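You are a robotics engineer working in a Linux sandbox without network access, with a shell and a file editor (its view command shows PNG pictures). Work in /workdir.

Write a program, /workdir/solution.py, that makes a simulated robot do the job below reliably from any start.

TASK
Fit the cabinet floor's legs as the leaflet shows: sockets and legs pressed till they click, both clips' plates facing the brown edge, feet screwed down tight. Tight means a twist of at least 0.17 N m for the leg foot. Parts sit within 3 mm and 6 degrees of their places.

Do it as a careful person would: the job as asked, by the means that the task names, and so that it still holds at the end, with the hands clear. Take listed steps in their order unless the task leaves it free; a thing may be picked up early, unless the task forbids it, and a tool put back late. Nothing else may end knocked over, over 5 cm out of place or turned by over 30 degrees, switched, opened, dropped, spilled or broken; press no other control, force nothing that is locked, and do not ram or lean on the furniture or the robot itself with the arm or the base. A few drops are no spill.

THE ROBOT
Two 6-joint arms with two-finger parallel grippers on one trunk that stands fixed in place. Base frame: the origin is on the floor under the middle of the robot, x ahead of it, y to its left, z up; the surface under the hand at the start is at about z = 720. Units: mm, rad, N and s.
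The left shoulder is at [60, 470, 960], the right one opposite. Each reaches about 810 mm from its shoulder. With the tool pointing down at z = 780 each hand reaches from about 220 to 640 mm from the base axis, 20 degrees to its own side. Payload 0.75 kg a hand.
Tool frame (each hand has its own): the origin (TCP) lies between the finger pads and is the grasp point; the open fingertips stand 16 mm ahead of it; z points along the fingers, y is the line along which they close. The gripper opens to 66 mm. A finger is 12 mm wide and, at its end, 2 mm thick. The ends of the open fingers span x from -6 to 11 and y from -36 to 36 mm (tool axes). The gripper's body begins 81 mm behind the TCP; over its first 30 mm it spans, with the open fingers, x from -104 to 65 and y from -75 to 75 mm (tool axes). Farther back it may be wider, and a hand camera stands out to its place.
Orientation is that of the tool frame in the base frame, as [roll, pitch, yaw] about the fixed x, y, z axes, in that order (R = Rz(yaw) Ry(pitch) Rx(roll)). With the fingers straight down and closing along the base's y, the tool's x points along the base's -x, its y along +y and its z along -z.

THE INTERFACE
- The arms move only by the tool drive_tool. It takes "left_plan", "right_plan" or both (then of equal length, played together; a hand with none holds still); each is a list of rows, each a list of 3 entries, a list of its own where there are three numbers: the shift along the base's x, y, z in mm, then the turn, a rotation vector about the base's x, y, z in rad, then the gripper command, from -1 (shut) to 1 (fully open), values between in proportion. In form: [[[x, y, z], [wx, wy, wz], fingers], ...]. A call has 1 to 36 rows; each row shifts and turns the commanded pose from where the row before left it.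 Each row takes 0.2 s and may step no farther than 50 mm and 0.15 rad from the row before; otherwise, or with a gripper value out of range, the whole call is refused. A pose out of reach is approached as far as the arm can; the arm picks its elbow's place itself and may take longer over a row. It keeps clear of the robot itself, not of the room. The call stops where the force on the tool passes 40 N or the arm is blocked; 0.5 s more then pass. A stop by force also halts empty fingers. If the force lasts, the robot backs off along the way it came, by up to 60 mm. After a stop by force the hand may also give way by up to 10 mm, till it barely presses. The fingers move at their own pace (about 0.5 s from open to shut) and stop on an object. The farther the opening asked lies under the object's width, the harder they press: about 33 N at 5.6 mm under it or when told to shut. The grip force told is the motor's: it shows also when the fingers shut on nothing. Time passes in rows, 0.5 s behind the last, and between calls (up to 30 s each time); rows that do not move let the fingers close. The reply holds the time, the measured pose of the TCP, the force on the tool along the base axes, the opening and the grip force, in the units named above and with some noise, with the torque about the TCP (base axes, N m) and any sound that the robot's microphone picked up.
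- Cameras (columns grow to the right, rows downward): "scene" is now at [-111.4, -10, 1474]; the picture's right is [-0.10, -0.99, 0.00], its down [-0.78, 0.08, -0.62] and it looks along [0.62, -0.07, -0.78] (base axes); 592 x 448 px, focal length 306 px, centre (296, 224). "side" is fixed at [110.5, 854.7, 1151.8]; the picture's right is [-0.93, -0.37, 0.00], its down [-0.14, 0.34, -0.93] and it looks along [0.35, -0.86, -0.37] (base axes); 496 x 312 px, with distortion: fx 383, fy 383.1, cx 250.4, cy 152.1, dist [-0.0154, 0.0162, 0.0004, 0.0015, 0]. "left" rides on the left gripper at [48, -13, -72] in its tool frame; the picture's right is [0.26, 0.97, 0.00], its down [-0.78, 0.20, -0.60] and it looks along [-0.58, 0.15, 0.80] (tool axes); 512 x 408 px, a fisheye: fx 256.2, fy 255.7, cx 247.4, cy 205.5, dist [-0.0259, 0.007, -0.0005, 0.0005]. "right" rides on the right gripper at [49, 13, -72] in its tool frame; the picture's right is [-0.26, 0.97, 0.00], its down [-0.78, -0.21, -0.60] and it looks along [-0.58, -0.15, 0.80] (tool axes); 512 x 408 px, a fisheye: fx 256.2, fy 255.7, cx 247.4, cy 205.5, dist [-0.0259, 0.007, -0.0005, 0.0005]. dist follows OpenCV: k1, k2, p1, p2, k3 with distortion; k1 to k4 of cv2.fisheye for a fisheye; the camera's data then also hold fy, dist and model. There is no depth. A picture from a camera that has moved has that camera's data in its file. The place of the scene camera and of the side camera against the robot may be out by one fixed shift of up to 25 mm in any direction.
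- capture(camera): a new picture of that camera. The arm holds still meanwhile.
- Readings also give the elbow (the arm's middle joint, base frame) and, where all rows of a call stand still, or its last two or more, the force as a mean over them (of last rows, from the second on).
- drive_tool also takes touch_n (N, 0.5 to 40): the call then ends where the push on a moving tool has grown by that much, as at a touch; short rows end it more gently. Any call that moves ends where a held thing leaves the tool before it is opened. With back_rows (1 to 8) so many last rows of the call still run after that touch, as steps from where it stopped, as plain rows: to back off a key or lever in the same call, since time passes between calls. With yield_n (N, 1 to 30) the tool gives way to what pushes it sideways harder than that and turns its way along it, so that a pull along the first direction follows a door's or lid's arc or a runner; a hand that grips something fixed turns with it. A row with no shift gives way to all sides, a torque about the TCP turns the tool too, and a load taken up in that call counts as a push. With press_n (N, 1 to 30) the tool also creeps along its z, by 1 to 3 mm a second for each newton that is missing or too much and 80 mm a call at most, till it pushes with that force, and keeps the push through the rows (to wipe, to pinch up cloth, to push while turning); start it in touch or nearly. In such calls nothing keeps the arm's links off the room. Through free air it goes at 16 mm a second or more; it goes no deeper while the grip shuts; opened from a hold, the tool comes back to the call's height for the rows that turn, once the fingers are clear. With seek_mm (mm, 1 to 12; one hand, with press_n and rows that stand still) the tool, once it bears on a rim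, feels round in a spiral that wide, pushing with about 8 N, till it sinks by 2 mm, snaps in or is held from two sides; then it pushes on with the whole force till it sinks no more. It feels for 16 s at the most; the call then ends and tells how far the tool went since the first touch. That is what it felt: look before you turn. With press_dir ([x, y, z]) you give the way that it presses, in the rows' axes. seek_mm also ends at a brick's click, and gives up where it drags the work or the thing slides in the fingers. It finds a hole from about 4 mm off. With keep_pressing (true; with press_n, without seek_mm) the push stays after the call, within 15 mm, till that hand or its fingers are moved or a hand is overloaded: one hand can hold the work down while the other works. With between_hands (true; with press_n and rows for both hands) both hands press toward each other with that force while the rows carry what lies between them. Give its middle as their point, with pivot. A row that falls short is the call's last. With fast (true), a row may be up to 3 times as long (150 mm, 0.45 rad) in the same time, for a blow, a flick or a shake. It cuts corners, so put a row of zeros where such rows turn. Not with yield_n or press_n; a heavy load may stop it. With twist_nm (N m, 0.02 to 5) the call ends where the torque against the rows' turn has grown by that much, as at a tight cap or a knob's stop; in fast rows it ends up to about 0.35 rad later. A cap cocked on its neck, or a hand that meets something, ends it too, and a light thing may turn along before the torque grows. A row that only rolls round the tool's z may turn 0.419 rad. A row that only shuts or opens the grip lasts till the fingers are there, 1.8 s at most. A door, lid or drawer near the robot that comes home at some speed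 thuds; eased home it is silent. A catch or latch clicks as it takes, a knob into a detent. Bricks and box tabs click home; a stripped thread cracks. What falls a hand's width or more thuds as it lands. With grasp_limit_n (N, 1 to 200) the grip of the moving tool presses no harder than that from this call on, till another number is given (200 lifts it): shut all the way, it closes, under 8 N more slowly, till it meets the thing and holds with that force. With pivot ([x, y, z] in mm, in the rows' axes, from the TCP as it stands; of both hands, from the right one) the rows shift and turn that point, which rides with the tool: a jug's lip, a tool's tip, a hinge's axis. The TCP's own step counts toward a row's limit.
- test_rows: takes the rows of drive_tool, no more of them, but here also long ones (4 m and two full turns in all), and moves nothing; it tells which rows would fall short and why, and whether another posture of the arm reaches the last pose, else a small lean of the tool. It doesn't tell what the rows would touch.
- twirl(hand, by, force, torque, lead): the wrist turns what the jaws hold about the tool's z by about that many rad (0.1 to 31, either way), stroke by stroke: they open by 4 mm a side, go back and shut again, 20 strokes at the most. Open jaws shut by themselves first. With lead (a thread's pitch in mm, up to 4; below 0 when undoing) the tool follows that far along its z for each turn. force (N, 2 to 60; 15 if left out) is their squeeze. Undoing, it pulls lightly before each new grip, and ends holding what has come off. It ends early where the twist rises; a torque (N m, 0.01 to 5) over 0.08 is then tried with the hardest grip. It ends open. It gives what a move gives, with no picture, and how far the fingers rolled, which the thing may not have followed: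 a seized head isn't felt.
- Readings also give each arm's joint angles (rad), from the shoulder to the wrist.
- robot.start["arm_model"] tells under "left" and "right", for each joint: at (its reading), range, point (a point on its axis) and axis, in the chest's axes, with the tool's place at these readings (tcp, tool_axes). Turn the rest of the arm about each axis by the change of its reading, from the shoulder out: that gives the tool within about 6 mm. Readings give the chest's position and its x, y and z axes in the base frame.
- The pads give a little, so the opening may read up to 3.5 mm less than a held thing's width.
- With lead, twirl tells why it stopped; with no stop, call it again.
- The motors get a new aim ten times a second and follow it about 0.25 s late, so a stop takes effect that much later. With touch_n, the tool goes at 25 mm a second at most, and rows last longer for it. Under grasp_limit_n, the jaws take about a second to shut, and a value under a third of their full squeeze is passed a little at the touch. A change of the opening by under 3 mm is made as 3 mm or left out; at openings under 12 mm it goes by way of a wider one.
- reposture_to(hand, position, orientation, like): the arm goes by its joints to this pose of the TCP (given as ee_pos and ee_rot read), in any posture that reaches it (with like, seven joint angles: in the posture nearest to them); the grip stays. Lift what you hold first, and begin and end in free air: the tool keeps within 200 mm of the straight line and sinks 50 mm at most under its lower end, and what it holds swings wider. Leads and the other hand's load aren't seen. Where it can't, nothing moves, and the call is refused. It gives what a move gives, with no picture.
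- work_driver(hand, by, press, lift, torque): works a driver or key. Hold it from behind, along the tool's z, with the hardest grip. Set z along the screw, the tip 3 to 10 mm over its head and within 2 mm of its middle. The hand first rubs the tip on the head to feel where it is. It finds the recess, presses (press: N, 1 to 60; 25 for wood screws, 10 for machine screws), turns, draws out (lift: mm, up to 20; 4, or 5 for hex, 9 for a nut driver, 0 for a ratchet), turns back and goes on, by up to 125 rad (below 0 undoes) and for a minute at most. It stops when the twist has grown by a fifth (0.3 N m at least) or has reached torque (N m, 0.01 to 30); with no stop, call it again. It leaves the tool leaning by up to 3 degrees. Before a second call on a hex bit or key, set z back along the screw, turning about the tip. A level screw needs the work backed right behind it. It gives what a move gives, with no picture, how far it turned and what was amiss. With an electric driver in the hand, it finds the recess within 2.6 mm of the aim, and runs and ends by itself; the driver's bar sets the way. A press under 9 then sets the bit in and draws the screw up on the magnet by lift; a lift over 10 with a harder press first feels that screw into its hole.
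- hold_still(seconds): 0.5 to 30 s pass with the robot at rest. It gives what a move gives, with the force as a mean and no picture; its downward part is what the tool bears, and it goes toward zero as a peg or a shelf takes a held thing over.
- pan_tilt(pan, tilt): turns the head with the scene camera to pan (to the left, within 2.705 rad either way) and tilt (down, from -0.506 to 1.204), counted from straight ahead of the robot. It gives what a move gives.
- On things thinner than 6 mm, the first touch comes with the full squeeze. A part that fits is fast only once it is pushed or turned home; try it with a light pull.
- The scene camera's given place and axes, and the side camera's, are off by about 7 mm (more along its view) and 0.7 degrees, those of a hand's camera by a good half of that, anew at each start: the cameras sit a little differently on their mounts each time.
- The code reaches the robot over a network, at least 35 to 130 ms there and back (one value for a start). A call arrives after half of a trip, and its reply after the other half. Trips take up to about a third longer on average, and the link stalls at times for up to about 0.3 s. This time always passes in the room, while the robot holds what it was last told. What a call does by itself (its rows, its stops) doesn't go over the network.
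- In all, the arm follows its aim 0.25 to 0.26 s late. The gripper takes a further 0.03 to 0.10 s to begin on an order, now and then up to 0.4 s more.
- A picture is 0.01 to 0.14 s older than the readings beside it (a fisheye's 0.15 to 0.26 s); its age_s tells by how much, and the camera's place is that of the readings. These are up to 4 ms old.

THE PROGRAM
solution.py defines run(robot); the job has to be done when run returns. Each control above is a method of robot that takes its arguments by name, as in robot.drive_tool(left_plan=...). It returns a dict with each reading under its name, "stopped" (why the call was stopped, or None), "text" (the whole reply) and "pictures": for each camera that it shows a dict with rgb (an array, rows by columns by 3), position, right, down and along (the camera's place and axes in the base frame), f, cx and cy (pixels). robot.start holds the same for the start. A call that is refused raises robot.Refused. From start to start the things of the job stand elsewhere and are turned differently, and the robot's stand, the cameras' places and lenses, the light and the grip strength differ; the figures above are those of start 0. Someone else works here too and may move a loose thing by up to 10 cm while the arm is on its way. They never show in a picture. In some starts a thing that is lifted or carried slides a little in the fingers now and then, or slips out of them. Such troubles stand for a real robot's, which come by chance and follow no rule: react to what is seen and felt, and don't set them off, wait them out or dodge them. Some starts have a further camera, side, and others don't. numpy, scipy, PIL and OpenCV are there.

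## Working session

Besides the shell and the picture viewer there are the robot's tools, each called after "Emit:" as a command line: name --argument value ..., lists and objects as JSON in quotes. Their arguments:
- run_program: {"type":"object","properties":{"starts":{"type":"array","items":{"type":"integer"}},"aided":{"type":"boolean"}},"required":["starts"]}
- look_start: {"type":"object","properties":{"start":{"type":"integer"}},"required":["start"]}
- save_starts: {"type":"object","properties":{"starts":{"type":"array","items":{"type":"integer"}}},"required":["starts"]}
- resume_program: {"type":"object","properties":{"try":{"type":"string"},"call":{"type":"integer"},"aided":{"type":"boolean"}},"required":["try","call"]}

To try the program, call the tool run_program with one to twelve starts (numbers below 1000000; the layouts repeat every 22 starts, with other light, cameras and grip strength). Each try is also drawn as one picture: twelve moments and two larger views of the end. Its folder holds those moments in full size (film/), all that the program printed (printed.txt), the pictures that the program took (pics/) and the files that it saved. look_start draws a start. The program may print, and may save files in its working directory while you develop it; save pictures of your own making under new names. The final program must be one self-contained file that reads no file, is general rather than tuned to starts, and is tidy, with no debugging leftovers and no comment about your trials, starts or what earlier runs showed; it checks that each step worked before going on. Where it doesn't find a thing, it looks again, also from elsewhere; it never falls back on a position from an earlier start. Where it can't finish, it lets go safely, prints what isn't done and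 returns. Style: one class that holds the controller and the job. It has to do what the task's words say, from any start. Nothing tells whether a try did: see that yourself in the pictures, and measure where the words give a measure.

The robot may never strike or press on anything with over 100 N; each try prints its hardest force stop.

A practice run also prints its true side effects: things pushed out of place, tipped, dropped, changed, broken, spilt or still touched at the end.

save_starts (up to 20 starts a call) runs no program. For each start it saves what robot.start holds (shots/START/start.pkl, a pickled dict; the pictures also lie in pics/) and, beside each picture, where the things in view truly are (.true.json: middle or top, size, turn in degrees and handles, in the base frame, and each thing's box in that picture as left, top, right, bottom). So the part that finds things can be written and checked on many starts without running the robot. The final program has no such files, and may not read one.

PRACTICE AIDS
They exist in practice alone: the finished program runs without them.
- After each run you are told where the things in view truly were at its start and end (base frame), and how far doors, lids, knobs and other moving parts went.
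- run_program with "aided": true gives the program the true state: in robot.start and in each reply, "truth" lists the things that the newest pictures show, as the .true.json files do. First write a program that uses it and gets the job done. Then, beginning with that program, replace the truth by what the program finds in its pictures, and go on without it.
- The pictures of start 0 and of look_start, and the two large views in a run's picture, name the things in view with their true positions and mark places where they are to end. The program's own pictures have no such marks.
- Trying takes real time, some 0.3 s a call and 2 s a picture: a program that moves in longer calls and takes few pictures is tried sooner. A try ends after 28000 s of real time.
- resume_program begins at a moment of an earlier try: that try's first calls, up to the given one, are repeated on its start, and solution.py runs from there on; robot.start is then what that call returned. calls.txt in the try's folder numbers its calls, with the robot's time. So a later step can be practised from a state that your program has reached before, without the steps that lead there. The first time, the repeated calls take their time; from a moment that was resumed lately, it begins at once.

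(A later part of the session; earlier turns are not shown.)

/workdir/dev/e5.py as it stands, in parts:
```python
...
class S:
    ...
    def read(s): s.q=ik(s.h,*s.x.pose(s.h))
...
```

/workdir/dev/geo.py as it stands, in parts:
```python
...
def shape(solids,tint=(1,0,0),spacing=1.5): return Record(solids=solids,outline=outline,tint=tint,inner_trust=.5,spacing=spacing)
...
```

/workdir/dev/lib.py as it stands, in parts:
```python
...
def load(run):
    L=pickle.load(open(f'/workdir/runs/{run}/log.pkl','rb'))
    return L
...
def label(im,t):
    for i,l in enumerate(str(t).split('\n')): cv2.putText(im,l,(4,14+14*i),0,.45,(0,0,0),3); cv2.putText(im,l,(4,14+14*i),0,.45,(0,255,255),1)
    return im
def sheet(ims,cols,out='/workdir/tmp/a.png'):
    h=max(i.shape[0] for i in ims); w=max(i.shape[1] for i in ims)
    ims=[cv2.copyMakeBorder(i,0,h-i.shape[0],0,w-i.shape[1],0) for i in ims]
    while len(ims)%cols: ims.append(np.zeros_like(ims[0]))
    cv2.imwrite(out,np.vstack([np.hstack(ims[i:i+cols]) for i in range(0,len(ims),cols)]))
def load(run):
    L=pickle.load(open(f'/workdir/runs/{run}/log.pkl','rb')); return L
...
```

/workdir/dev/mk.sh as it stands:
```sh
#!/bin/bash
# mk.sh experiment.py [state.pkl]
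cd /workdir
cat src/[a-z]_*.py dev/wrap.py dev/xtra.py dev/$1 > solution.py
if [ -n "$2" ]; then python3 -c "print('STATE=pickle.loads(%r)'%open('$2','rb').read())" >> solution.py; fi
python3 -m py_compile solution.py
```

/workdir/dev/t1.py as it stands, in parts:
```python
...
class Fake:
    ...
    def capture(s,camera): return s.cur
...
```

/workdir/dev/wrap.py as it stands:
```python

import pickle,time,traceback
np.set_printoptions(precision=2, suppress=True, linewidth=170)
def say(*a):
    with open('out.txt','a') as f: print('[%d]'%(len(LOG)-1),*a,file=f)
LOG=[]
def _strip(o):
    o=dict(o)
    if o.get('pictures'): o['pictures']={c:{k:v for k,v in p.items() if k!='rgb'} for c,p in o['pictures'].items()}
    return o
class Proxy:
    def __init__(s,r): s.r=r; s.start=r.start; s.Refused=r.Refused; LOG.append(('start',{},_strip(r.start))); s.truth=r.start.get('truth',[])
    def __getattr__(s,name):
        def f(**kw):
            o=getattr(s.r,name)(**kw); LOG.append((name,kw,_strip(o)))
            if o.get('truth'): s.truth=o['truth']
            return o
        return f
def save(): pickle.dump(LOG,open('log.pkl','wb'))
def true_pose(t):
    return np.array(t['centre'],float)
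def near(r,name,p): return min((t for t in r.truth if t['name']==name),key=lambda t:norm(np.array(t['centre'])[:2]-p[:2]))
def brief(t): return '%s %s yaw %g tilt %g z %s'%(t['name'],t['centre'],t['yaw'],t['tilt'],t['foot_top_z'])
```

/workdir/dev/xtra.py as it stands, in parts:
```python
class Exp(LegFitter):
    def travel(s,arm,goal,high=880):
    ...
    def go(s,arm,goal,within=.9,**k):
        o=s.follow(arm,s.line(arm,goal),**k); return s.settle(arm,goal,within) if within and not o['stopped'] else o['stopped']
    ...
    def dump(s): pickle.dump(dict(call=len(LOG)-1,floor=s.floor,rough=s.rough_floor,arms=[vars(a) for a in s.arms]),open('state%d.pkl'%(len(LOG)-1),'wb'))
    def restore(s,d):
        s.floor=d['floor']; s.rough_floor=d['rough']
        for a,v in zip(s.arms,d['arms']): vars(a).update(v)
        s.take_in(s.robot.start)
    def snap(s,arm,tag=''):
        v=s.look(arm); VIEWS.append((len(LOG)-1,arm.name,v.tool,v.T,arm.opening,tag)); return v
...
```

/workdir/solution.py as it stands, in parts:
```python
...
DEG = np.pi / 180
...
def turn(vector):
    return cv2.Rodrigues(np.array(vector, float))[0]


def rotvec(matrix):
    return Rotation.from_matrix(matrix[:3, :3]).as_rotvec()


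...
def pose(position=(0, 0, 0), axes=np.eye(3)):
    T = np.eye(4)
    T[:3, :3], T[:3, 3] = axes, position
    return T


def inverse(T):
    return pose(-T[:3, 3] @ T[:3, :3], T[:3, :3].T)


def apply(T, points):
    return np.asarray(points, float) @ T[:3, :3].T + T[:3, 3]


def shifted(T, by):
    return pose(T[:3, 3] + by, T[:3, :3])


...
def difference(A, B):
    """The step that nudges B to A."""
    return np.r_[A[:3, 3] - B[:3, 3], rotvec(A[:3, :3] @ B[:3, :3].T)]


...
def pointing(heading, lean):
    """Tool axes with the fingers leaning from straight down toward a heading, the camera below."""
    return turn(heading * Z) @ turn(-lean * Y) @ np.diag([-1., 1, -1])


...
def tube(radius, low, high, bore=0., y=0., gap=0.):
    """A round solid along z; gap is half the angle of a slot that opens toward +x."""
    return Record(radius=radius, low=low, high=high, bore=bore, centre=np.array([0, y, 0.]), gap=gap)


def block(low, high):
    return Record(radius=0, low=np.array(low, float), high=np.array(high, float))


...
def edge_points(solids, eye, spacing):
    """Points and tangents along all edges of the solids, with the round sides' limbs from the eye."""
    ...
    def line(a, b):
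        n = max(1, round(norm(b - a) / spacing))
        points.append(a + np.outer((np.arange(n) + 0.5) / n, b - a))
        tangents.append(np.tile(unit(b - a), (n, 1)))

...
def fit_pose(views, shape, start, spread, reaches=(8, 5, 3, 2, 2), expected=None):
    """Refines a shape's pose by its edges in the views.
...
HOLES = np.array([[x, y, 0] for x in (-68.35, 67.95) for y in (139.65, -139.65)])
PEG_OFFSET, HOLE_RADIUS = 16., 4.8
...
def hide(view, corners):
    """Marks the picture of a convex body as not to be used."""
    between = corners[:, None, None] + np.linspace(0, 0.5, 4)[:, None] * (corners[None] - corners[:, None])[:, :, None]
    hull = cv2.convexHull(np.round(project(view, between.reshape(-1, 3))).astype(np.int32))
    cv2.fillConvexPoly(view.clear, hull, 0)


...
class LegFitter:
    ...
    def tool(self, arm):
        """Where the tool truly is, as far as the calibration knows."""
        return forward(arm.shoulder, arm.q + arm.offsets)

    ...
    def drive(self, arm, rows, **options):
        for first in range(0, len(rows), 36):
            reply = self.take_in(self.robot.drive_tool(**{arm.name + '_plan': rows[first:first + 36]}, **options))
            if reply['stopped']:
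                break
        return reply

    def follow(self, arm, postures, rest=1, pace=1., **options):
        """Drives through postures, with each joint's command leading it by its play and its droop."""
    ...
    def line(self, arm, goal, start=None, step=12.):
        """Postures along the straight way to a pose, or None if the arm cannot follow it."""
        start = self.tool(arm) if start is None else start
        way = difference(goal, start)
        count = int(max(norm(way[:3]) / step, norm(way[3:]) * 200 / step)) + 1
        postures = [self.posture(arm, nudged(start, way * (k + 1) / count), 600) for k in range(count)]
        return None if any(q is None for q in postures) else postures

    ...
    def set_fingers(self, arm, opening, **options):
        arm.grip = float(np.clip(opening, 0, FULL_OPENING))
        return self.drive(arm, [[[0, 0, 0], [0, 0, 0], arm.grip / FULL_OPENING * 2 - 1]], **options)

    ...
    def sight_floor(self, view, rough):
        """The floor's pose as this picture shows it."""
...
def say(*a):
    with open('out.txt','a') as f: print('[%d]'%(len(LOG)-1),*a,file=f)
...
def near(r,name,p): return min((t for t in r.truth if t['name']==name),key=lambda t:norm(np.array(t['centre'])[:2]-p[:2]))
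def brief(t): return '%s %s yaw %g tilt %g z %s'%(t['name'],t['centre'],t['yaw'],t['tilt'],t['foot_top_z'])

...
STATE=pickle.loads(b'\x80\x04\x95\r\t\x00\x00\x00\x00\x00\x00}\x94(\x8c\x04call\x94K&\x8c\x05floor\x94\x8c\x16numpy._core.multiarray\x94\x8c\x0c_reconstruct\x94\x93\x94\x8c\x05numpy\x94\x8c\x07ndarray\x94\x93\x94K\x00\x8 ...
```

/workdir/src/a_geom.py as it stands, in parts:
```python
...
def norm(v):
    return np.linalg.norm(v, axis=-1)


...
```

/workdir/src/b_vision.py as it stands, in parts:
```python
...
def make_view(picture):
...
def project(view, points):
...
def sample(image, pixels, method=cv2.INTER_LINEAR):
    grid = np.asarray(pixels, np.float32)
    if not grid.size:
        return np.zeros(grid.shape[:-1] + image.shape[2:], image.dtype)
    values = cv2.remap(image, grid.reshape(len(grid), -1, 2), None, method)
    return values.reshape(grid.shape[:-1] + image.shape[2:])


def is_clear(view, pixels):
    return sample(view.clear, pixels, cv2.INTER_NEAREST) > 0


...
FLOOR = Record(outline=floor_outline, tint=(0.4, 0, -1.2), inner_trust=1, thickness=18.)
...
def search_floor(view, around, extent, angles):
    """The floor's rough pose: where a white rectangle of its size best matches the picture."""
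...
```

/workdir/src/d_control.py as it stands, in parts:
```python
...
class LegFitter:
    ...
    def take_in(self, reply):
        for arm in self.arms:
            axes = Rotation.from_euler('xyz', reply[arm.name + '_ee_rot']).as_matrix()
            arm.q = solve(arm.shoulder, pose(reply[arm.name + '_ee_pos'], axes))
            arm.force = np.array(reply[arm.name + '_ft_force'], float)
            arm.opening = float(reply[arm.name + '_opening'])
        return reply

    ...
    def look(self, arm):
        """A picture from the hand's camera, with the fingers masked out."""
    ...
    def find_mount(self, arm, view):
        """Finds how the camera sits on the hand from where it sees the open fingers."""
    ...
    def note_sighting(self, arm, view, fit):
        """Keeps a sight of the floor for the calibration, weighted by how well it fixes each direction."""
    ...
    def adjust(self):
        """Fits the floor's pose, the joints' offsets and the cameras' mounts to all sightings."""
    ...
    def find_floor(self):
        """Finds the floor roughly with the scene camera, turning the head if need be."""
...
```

View /workdir/tmp/a.png

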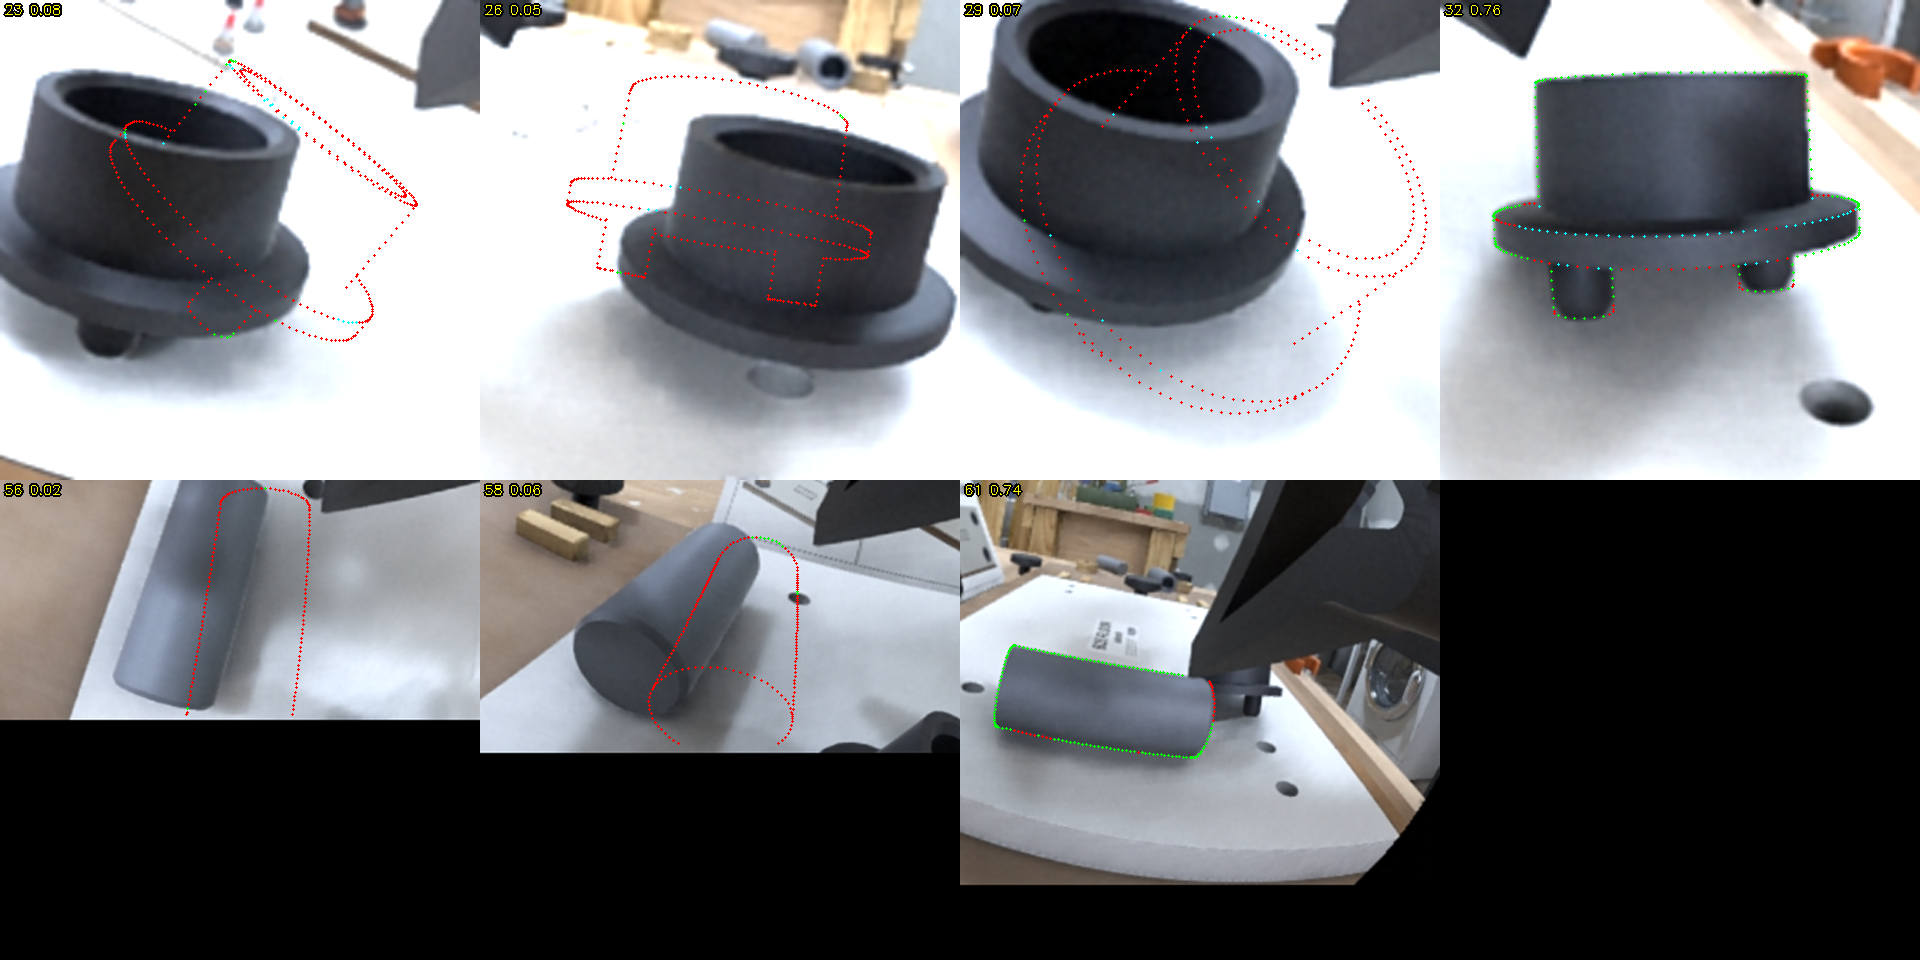

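```bash
cd /workdir
cat > src/c_parts.py <<'E'

# ---------------------------------------------------------------- the parts

def kind(name, solids, width, grip_at, tint=(1, 0, 0)):
    """A kind of part. The fingers take it where it is width wide, at the height grip_at on its axis."""
    return Record(name=name, solids=solids, width=width, grip_at=grip_at, tint=tint, outline=outline, spacing=2.5,
                  inner_trust=0.4)


SOCKET = kind('socket', [tube(28, -7, -3), tube(21, -4, 17, bore=17.5), tube(4.4, -17.3, -6, y=PEG_OFFSET),
                         tube(4.4, -17.3, -6, y=-PEG_OFFSET)], 42, 9)
LEG = kind('leg', [tube(15.9, -37.4, 37.4)], 32, 18, tint=(1.6, 0, -0.8))
CLIP = kind('clip', [tube(20.6, -7, 7, bore=16.6, gap=45 * DEG), block([-28.1, -19.8, -6.3], [-25.1, 19.8, 6.3]),
                     block([-25.2, -4.9, -6.5], [-18, 4.9, 6.5])], 41, 5.5, tint=(-0.4, 0, 1.2))
FOOT = kind('foot', [tube(25.1, 3.6, 14.8), tube(9.8, -14.9, 5)], 50, 7)
PAD = np.array([3., 0, 7])


def grasp(part_kind, spin, lean, height=None):
    """The tool's pose in a part's frame."""
    axes = pointing(spin, lean)
    return pose((part_kind.grip_at if height is None else height) * Z - axes @ PAD, axes)

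E
cat >> dev/xtra.py <<'E'
def tell(J,A,o,tag=''):
    T=J.tool(A); snd=[l for l in o['text'].split('\n') if any(w in l.lower() for w in ('sound','click','heard','microphone','seek','thud','felt','twist','roll'))]
    say(tag,'p',T[:3,3],'F',A.force,'M',o[A.name+'_wrist_torque'],'op',A.opening,o['stopped'],snd,'t',o['time_s'])
def pick(J,A,K,P,spin,lean,height=None,up=45):
    G=P@grasp(K,spin,lean,height); J.travel(A,shifted(G,up*Z)); J.set_fingers(A,min(66,K.width+20)); v=J.snap(A,'pre')
    f=fit_pose([v],K,P,[4,4,4,.05,.05,.05],(12,8,5,3,2,2)); say('pre',K.name,f.score,difference(f.T,P)*[1,1,1,57,57,57]); P=f.T
    G=P@grasp(K,spin,lean,height); e=J.go(A,G); H=inverse(J.tool(A))@P; J.set_fingers(A,0); say('took',e,A.opening); J.go(A,shifted(G,up*Z),0)
    return H
def inhand(J,A,K,H,v):
    f=fit_pose([v],K,v.tool@H,[2,2,2,.06,.06,.06],(8,5,3,2,2)); H2=inverse(v.tool)@f.T
    say('inhand %.2f'%f.score,difference(H2,H)*[1,1,1,57,57,57]); return H2
def align(J,A,K,H,rel,hover,n=2,target=None):
    """rel: the part's goal in the floor frame"""
    Fl=J.floor; J.travel(A,shifted(Fl@rel@inverse(H),(hover+10)*Z))
    for i in range(n):
        J.go(A,shifted(Fl@rel@inverse(H),hover*Z),.8); v=J.snap(A,'align'); H=inhand(J,A,K,H,v)
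        hide(v,apply(v.tool@H,edge_points(K.solids,np.zeros(3),12)[0]))
        f=J.sight_floor(v,False); Fl=f.T; say('floor %.2f %d'%(f.score,f.count),apply(f.T,rel[:3,3])-apply(J.floor,rel[:3,3]),rotvec(f.T@inverse(J.floor))/DEG)
    goal=Fl@rel@inverse(H); return H,goal
E
cat > dev/e9.py <<'E'
def main(r,J):
    J.restore(STATE); A=J.arms[0]; F=J.floor; r.capture(camera='scene')
    t=near(r,'leg socket',np.array([556,423])); P=pose(t['centre'],turn((t['yaw']-90)*DEG*Z))
    H=pick(J,A,SOCKET,P,(40-t['yaw']+90)*DEG,35*DEG)
    rel=pose(HOLES[0]+7*Z,turn(np.pi*Z)); H,goal=align(J,A,SOCKET,H,rel,15)
    say('settle',J.go(A,shifted(goal,13*Z),.7)); J.dump(); say('goal',goal[:3,3])
    for k in (11,9,7,5,3,1):
        o=J.follow(A,J.line(A,shifted(goal,k*Z))); tell(J,A,o,k)
    r.capture(camera='left'); say(brief(near(r,'leg socket',goal[:3,3])))
    for n in (8,14,20,26,30):
        o=J.drive(A,[[[0,0,0],[0,0,0],-1]]*6,press_n=n,press_dir=[0,0,-1]); tell(J,A,o,'press %d'%n)
    print(o['text'][:1500])
    J.snap(A,'in'); say(brief(near(r,'leg socket',goal[:3,3])))
E
dev/mk.sh e9.py runs/008_start0/state38.pkl
```

```text
(no output)
```

Emit:
resume_program --try "008_start0" --call 40 --aided true

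```text
start 0: the program ran to its end; ended at 127 s after 11 calls; force stops 0; side effects: leg socket2 is still touched; picture: runs/010_start0/film.png
truly, at the start (base frame, mm): toe-kick clip middle [315.0, 182.0, 739.0], turned -64.0 degrees; toe-kick clip middle [267.0, -167.0, 727.0], turned 21.0 degrees; leg socket middle [612.0, 342.0, 749.0], turned 64.0 degrees; cabinet leg middle [341.0, 298.0, 748.0], turned -57.0 degrees; leg foot middle [378.0, 418.0, 735.0], turned -96.0 degrees; leg socket middle [287.0, -300.0, 743.0], turned 0.0 degrees; cabinet leg middle [413.0, -451.0, 748.0], turned 105.0 degrees; leg foot middle [634.0, -378.0, 735.0], turned 40.0 degrees; leg socket middle [472.0, 421.0, 737.0], turned 3.0 degrees; cabinet leg middle [466.0, 287.0, 748.0], turned 14.0 degrees; leg foot middle [590.0, 215.0, 747.0], turned 115.0 degrees; leg socket middle [364.0, -547.0, 737.0], turned -56.0 degrees; cabinet leg middle [507.0, -601.0, 736.0], turned -139.0 degrees; leg foot middle [451.0, -306.0, 747.0], turned 155.0 degrees; cabinet floor middle [460.0, -60.0, 741.0], turned -90.0 degrees; cabinet legs kit board middle [460.0, -60.0, 734.0], turned -90.0 degrees
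truly, at the end (base frame, mm): toe-kick clip middle [315.0, 182.0, 739.0], turned -64.0 degrees; toe-kick clip middle [267.0, -167.0, 727.0], turned 21.0 degrees; leg socket middle [612.0, 342.0, 749.0], turned 64.0 degrees; cabinet leg middle [341.0, 298.0, 748.0], turned -57.0 degrees; leg foot middle [378.0, 418.0, 735.0], turned -96.0 degrees; leg socket middle [287.0, -300.0, 743.0], turned 0.0 degrees; cabinet leg middle [413.0, -451.0, 748.0], turned 105.0 degrees; leg foot middle [634.0, -378.0, 735.0], turned 40.0 degrees; leg socket middle [554.0, 423.0, 778.0], turned -1.0 degrees; cabinet leg middle [466.0, 287.0, 748.0], turned 14.0 degrees; leg foot middle [590.0, 215.0, 747.0], turned 115.0 degrees; leg socket middle [364.0, -547.0, 737.0], turned -56.0 degrees; cabinet leg middle [507.0, -601.0, 736.0], turned -139.0 degrees; leg foot middle [451.0, -306.0, 747.0], turned 155.0 degrees
Traceback (most recent call last):
  File "solution.py", line 710, in run
    try: main(r,J)
         ~~~~^^^^^
  File "solution.py", line 736, in main
    rel=pose(HOLES[0]+7*Z,turn(np.pi*Z)); H,goal=align(J,A,SOCKET,H,rel,15)
                                                 ~~~~~^^^^^^^^^^^^^^^^^^^^^
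  File "solution.py", line 728, in align
    J.go(A,shifted(Fl@rel@inverse(H),hover*Z),.8); v=J.snap(A,'align'); H=inhand(J,A,K,H,v)
    ~~~~^^^^^^^^^^^^^^^^^^^^^^^^^^^^^^^^^^^^^^^^^
  File "solution.py", line 691, in go
    o=s.follow(arm,s.line(arm,goal),**k); return s.settle(arm,goal,within) if within and not o['stopped'] else o['stopped']
  File "solution.py", line 516, in follow
    for q in postures:
             ^^^^^^^^
TypeError: 'NoneType' object is not iterable
```

```bash
cd /workdir; cat $(ls -d runs/* | tail -1)/out.txt
```

```text
[4] pre socket 0.8424176595276989 [-6.93  1.39  2.48  0.22 -0.24 -0.  ]
[10] took 0.794977346257121 40.8
[11] UNREACHABLE [392.89  80.75 798.88] [-0.85  0.52  1.91 -0.32  0.1   0.36]
```

```bash
cd /workdir; sed -i "s/(40-t\['yaw'\]+90)/(-5-t['yaw']+90)/; s/rel=pose(HOLES\[0\]+7\*Z,turn(np.pi\*Z))/rel=pose(HOLES[0]+7*Z,turn(np.pi*Z))/" dev/e9.py; dev/mk.sh e9.py runs/008_start0/state38.pkl
```

```text
(no output)
```

Emit:
resume_program --try "008_start0" --call 40 --aided true

```text
start 0: the program ran to its end; ended at 113 s after 3 calls; force stops 0; side effects: none; picture: runs/011_start0/film.png
truly, at the start (base frame, mm): toe-kick clip middle [315.0, 182.0, 739.0], turned -64.0 degrees; toe-kick clip middle [267.0, -167.0, 727.0], turned 21.0 degrees; leg socket middle [612.0, 342.0, 749.0], turned 64.0 degrees; cabinet leg middle [341.0, 298.0, 748.0], turned -57.0 degrees; leg foot middle [378.0, 418.0, 735.0], turned -96.0 degrees; leg socket middle [287.0, -300.0, 743.0], turned 0.0 degrees; cabinet leg middle [413.0, -451.0, 748.0], turned 105.0 degrees; leg foot middle [634.0, -378.0, 735.0], turned 40.0 degrees; leg socket middle [472.0, 421.0, 737.0], turned 3.0 degrees; cabinet leg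 middle [466.0, 287.0, 748.0], turned 14.0 degrees; leg foot middle [590.0, 215.0, 747.0], turned 115.0 degrees; leg socket middle [364.0, -547.0, 737.0], turned -56.0 degrees; cabinet leg middle [507.0, -601.0, 736.0], turned -139.0 degrees; leg foot middle [451.0, -306.0, 747.0], turned 155.0 degrees; cabinet floor middle [460.0, -60.0, 741.0], turned -90.0 degrees; cabinet legs kit board middle [460.0, -60.0, 734.0], turned -90.0 degrees
truly, at the end (base frame, mm): toe-kick clip middle [315.0, 182.0, 739.0], turned -64.0 degrees; toe-kick clip middle [267.0, -167.0, 727.0], turned 21.0 degrees; leg socket middle [612.0, 342.0, 749.0], turned 64.0 degrees; cabinet leg middle [341.0, 298.0, 748.0], turned -57.0 degrees; leg foot middle [378.0, 418.0, 735.0], turned -96.0 degrees; leg socket middle [287.0, -300.0, 743.0], turned 0.0 degrees; cabinet leg middle [413.0, -451.0, 748.0], turned 105.0 degrees; leg foot middle [634.0, -378.0, 735.0], turned 40.0 degrees; leg socket middle [556.0, 423.0, 737.0], turned 2.0 degrees; cabinet leg middle [466.0, 287.0, 748.0], turned 14.0 degrees; leg foot middle [590.0, 215.0, 747.0], turned 115.0 degrees; leg socket middle [364.0, -547.0, 737.0], turned -56.0 degrees; cabinet leg middle [507.0, -601.0, 736.0], turned -139.0 degrees; leg foot middle [451.0, -306.0, 747.0], turned 155.0 degrees
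Traceback (most recent call last):
  File "solution.py", line 710, in run
    try: main(r,J)
         ~~~~^^^^^
  File "solution.py", line 735, in main
    H=pick(J,A,SOCKET,P,(-5-t['yaw']+90)*DEG,35*DEG)
  File "solution.py", line 719, in pick
    G=P@grasp(K,spin,lean,height); e=J.go(A,G); H=inverse(J.tool(A))@P; J.set_fingers(A,0); say('took',e,A.opening); J.go(A,shifted(G,up*Z),0)
                                     ~~~~^^^^^
  File "solution.py", line 691, in go
    o=s.follow(arm,s.line(arm,goal),**k); return s.settle(arm,goal,within) if within and not o['stopped'] else o['stopped']
  File "solution.py", line 516, in follow
    for q in postures:
             ^^^^^^^^
TypeError: 'NoneType' object is not iterable
```

```bash
cd /workdir; cat $(ls -d runs/* | tail -1)/out.txt
```

```text
[1] UNREACHABLE [554.45 423.14 798.45] [-0.1   0.49  1.97  0.08  0.06 -0.09]
[3] pre socket 0.8354544821758818 [-6.51  1.19  2.29 -0.04 -0.36 -0.  ]
```

```bash
cd /workdir; cat > dev/t3.py <<'E'
exec(open('/workdir/dev/t1.py').read().split('for st in')[0])
ims=[]
for run in ('003_start0','003_start2','003_start4'):
    L=load(run); r=Fake(L[0][2]); J=LegFitter(r); r.cur=L[0][2]; J.find_floor(); cnt={'left':0,'right':0}; V=[]
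    for n,k,o in L[1:]:
        if 'left_ee_pos' in o: J.take_in(o)
        if n=='capture' and k['camera'] in cnt:
            arm=J.arms[k['camera']=='right']; r.cur=o; v=J.look(arm)
            if arm.fingers is None: arm.fingers=inverse(arm.mount)@J.find_mount(arm,v).T
            f=J.sight_floor(v,cnt[arm.name]<3); cnt[arm.name]+=1; J.note_sighting(arm,v,f)
            if cnt[arm.name]<8: J.adjust()
            v.T=inverse(f.T)@v.T; V.append(v)
    pickle.dump([(v.rgb.astype(np.uint8),v.T,v.clear,v.focal,v.centre,v.dist) for v in V],open(f'/workdir/tmp/v{run}.pkl','wb'))
    g=np.stack(np.meshgrid(np.arange(200,-200,-.5),np.arange(500,-500,-.5),indexing='ij'),-1); g=np.concatenate([g,np.full(g.shape[:2]+(1,),-6.)],-1)
    best=np.full(g.shape[:2],1e9); im=np.zeros(g.shape,np.uint8)
    for v in V:
        u=project(v,g); d=g-v.T[:3,3]; c=norm(d)**2/-d[...,2]+1e9*~is_clear(v,u); m=c<best; best[m]=c[m]; im[m]=sample(v.rgb,u)[m][:,::-1]
    for y in range(-400,401,100): cv2.line(im,(int((500-y)*2),0),(int((500-y)*2),800),(0,255,0),1)
    for x in range(-100,101,100): cv2.line(im,(0,int((200-x)*2)),(2000,int((200-x)*2)),(0,255,0),1)
    ims.append(cv2.resize(im,None,fx=.75,fy=.75,interpolation=cv2.INTER_AREA))
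sheet(ims,1)
for s in range(20):
    T=[t for f in glob.glob(f'/workdir/shots/{s}/pics/*.true.json') for t in json.load(open(f))['things']]
    fl=[t for t in T if t['name']=='cabinet floor'][0]['centre']; lf=[t for t in T if 'leaflet' in t['name']]
    if lf: print(s,np.array(lf[0]['centre'])-fl,lf[0]['size'],lf[0]['yaw'],lf[0]['tilt'],lf[0]['foot_top_z'])
print({t['name'] for t in T})
E
python3 dev/t3.py
```

```text
{'cabinet legs kit board', 'cabinet leg', 'cabinet floor', 'leg foot', 'toe-kick clip', 'leg socket'}
```

View /workdir/tmp/a.png

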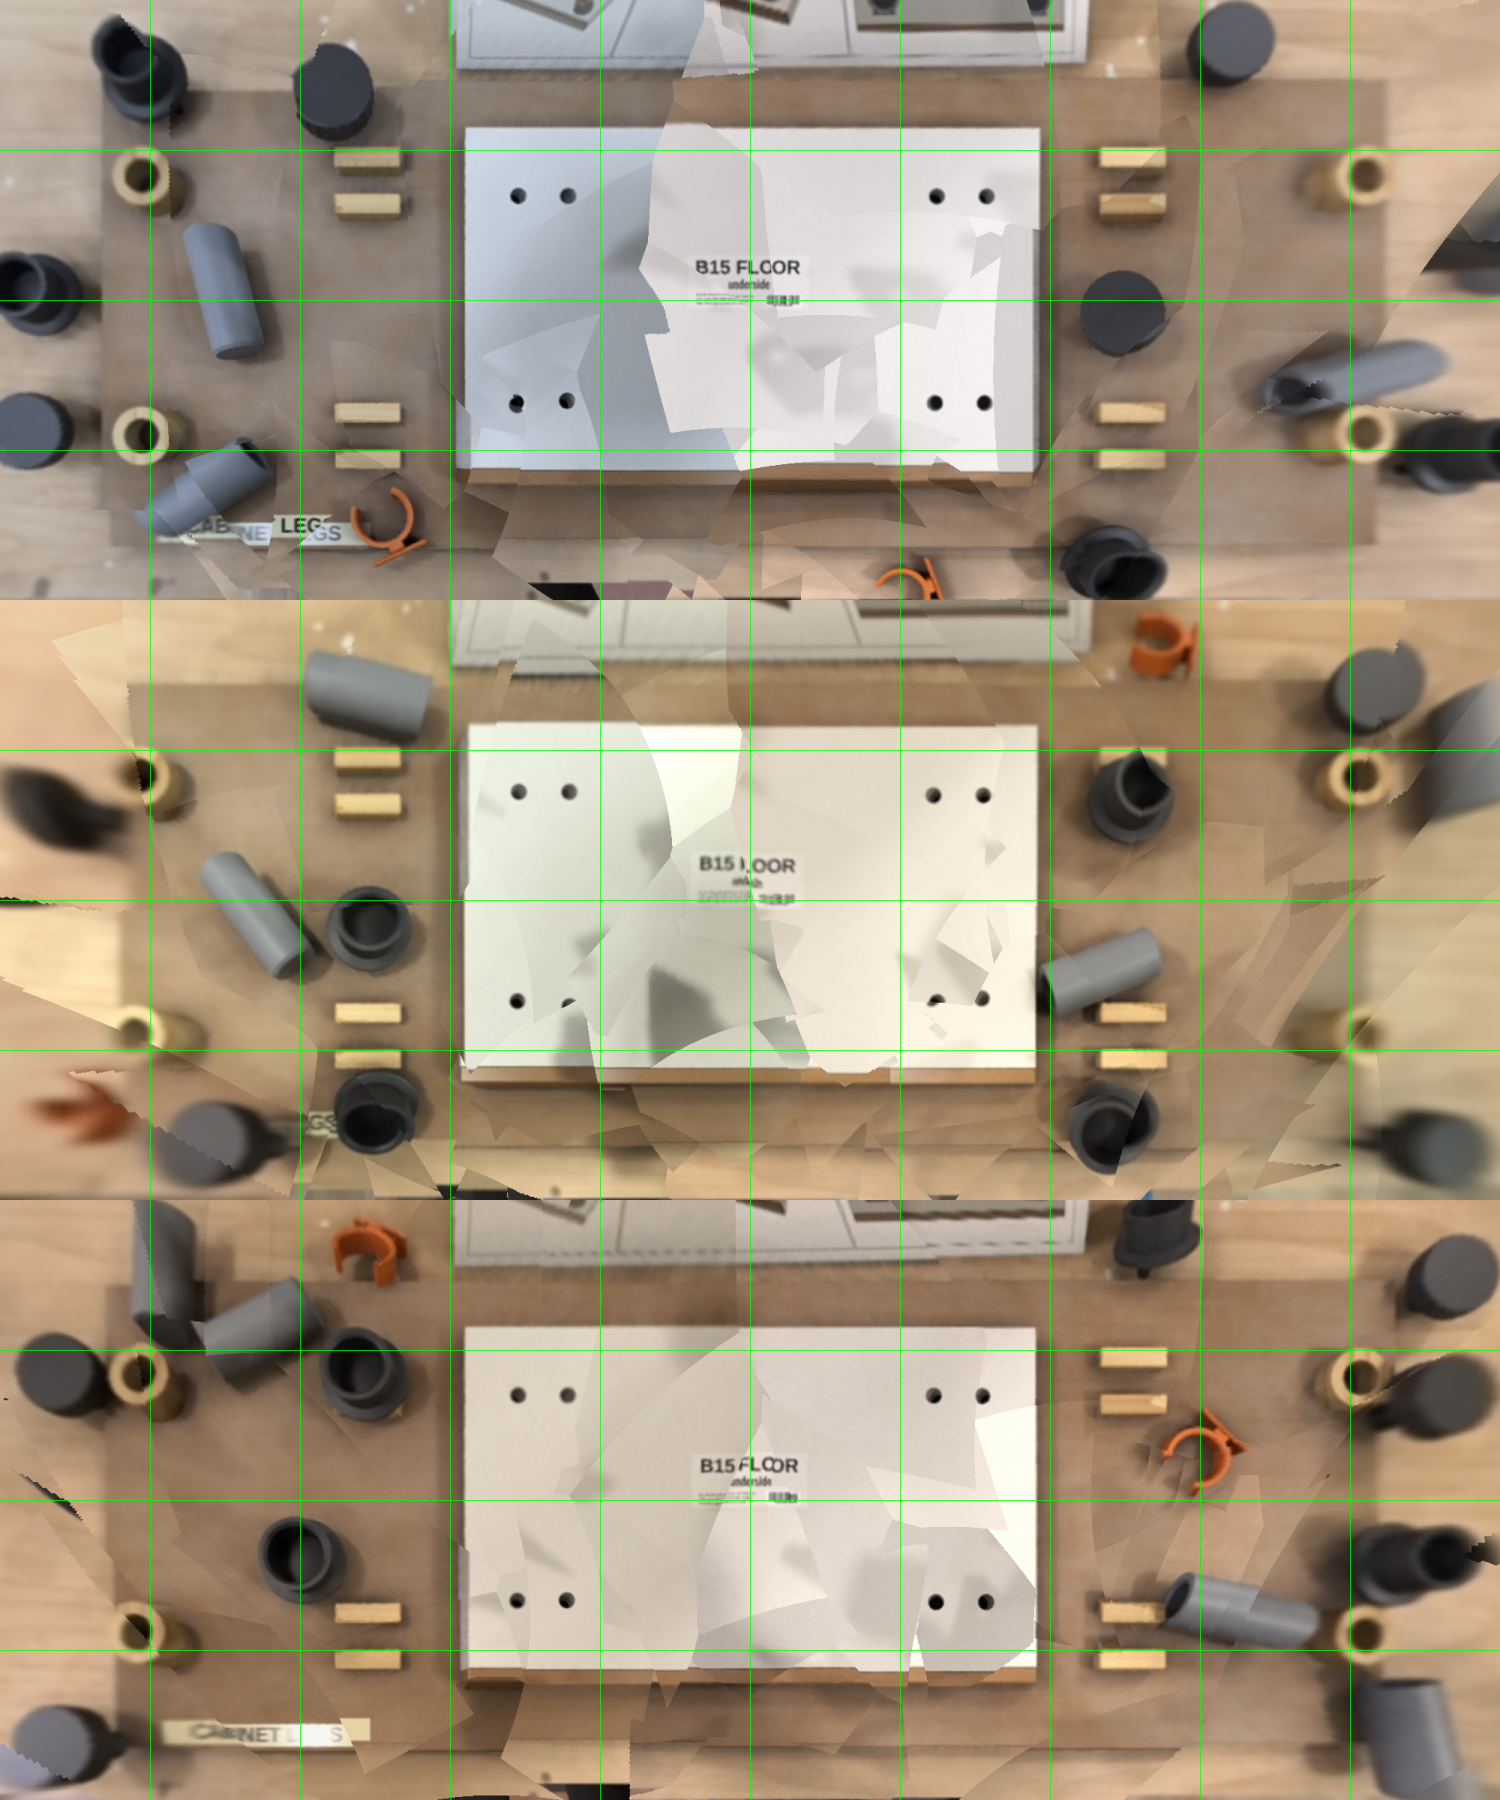

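```bash
cd /workdir; cat > dev/t4.py <<'E'
exec(open('/workdir/dev/t1.py').read().split('for st in')[0])
ims=[]
for st in range(20):
    d=pickle.load(open(f'/workdir/shots/{st}/start.pkl','rb')); v=make_view(d['pictures']['scene'])
    found=search_floor(v,pose([480,0,750]),200,np.arange(-24,25,3)*DEG); f=fit_pose([v],FLOOR,found,[20,20,20,.7*DEG,.7*DEG,3*DEG],(6,4,3,2,2))
    g=np.stack(np.meshgrid(np.arange(400,-330,-4.),np.arange(760,-760,-4.),indexing='ij'),-1); g=np.concatenate([g,np.full(g.shape[:2]+(1,),-25.)],-1)
    im=sample(v.rgb,project(v,apply(f.T,g))).astype(np.uint8)[...,::-1].copy()
    for y in (-200,200): cv2.line(im,(int((760-y)/4),55),(int((760-y)/4),70),(0,255,0),1)
    ims.append(label(im,st))
sheet(ims,4)
E
python3 dev/t4.py
```

```text
(no output)
```

View /workdir/tmp/a.png

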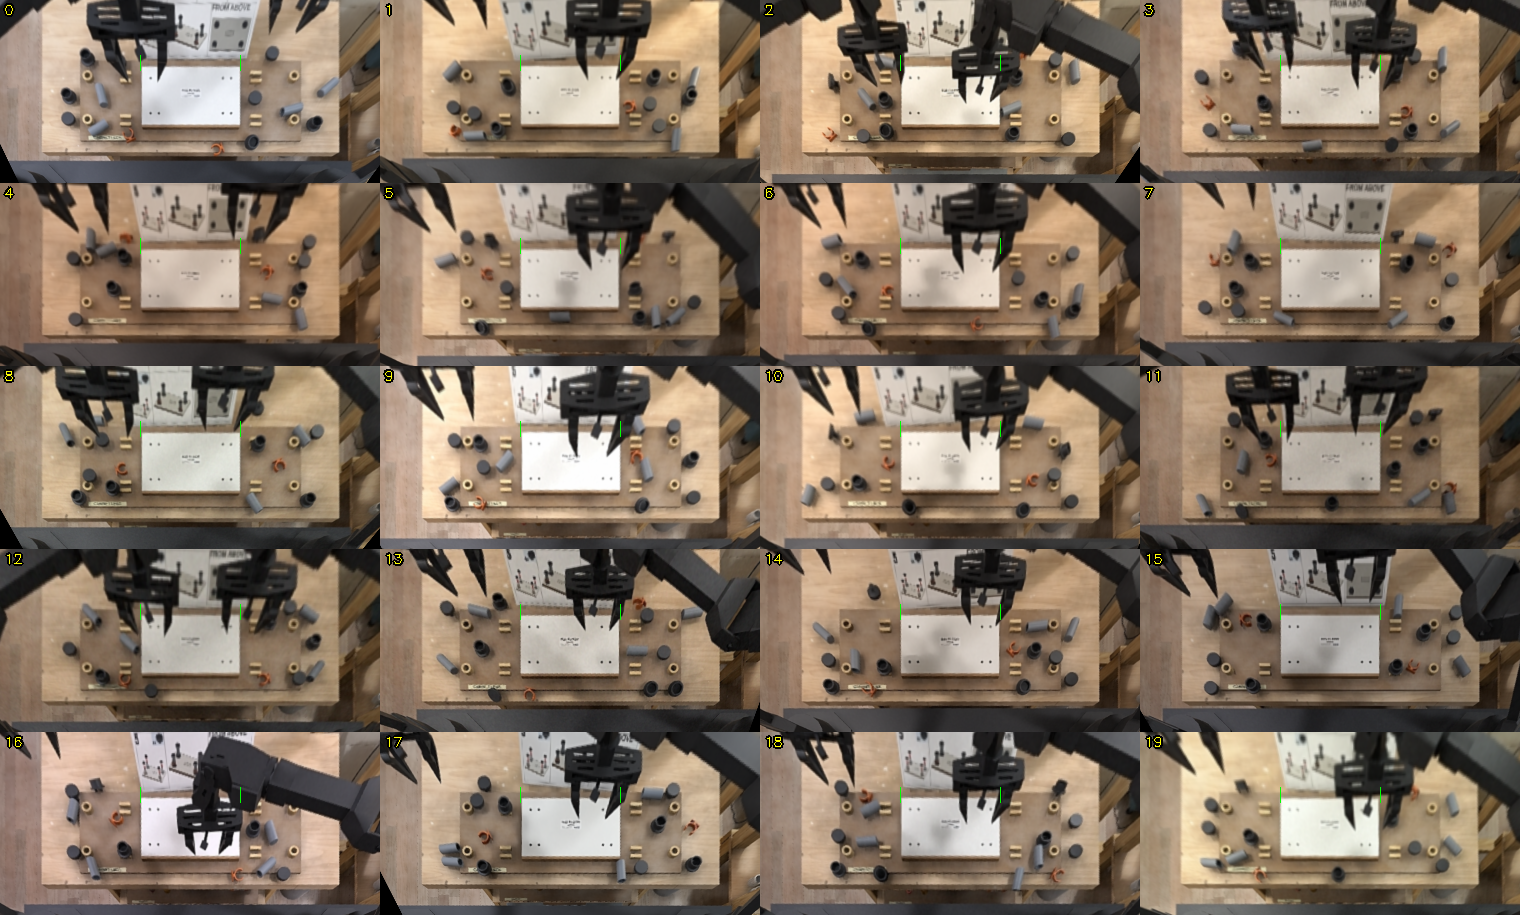

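```bash
cd /workdir; python3 - <<'E'
exec(open('/workdir/dev/lib.py').read())
ims=[]
for run in ('003_start0','003_start2','003_start4'):
    V=[Record(rgb=a.astype(np.float32),T=T,clear=c,focal=f,centre=ce,dist=d,fisheye=True) for a,T,c,f,ce,d in pickle.load(open(f'/workdir/tmp/v{run}.pkl','rb'))][:44:2]
    S=Record(solids=[block([0,-210,-.2],[297,210,0])],outline=outline,tint=(.4,0,-1.2),inner_trust=0,spacing=10)
    f=max((fit_pose(V,S,pose([x,-15,-28],turn(-a*DEG*Y)),[20,20,10,.02,.2,.03],(8,6,4,3,2)) for x in (160,175,190) for a in (45,55,65,75)),key=lambda f:f.score)
    print(f.score,f.T[:3,3],rotvec(f.T)/DEG)
    g=np.stack(np.meshgrid(np.arange(330,-30,-1.),np.arange(260,-260,-1.),indexing='ij'),-1); g=apply(f.T,np.concatenate([g,np.zeros(g.shape[:2]+(1,))],-1))
    st=np.array([np.where(is_clear(v,project(v,g))[...,None],sample(v.rgb,project(v,g)),np.nan) for v in V]); ims.append(np.nan_to_num(np.nanmedian(st,0)).astype(np.uint8)[...,::-1].copy())
sheet(ims,3)
E
```

```text
0.9023012568060818 [167.64 -14.66 -24.49] [  0.14 -60.23   0.16]
0.9227414227764125 [177.23 -17.23 -25.06] [  0.27 -60.73   0.37]
0.9094018336457438 [173.96 -13.67 -24.71] [  0.37 -60.48   0.94]<stdin>:9: RuntimeWarning: All-NaN slice encountered
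```

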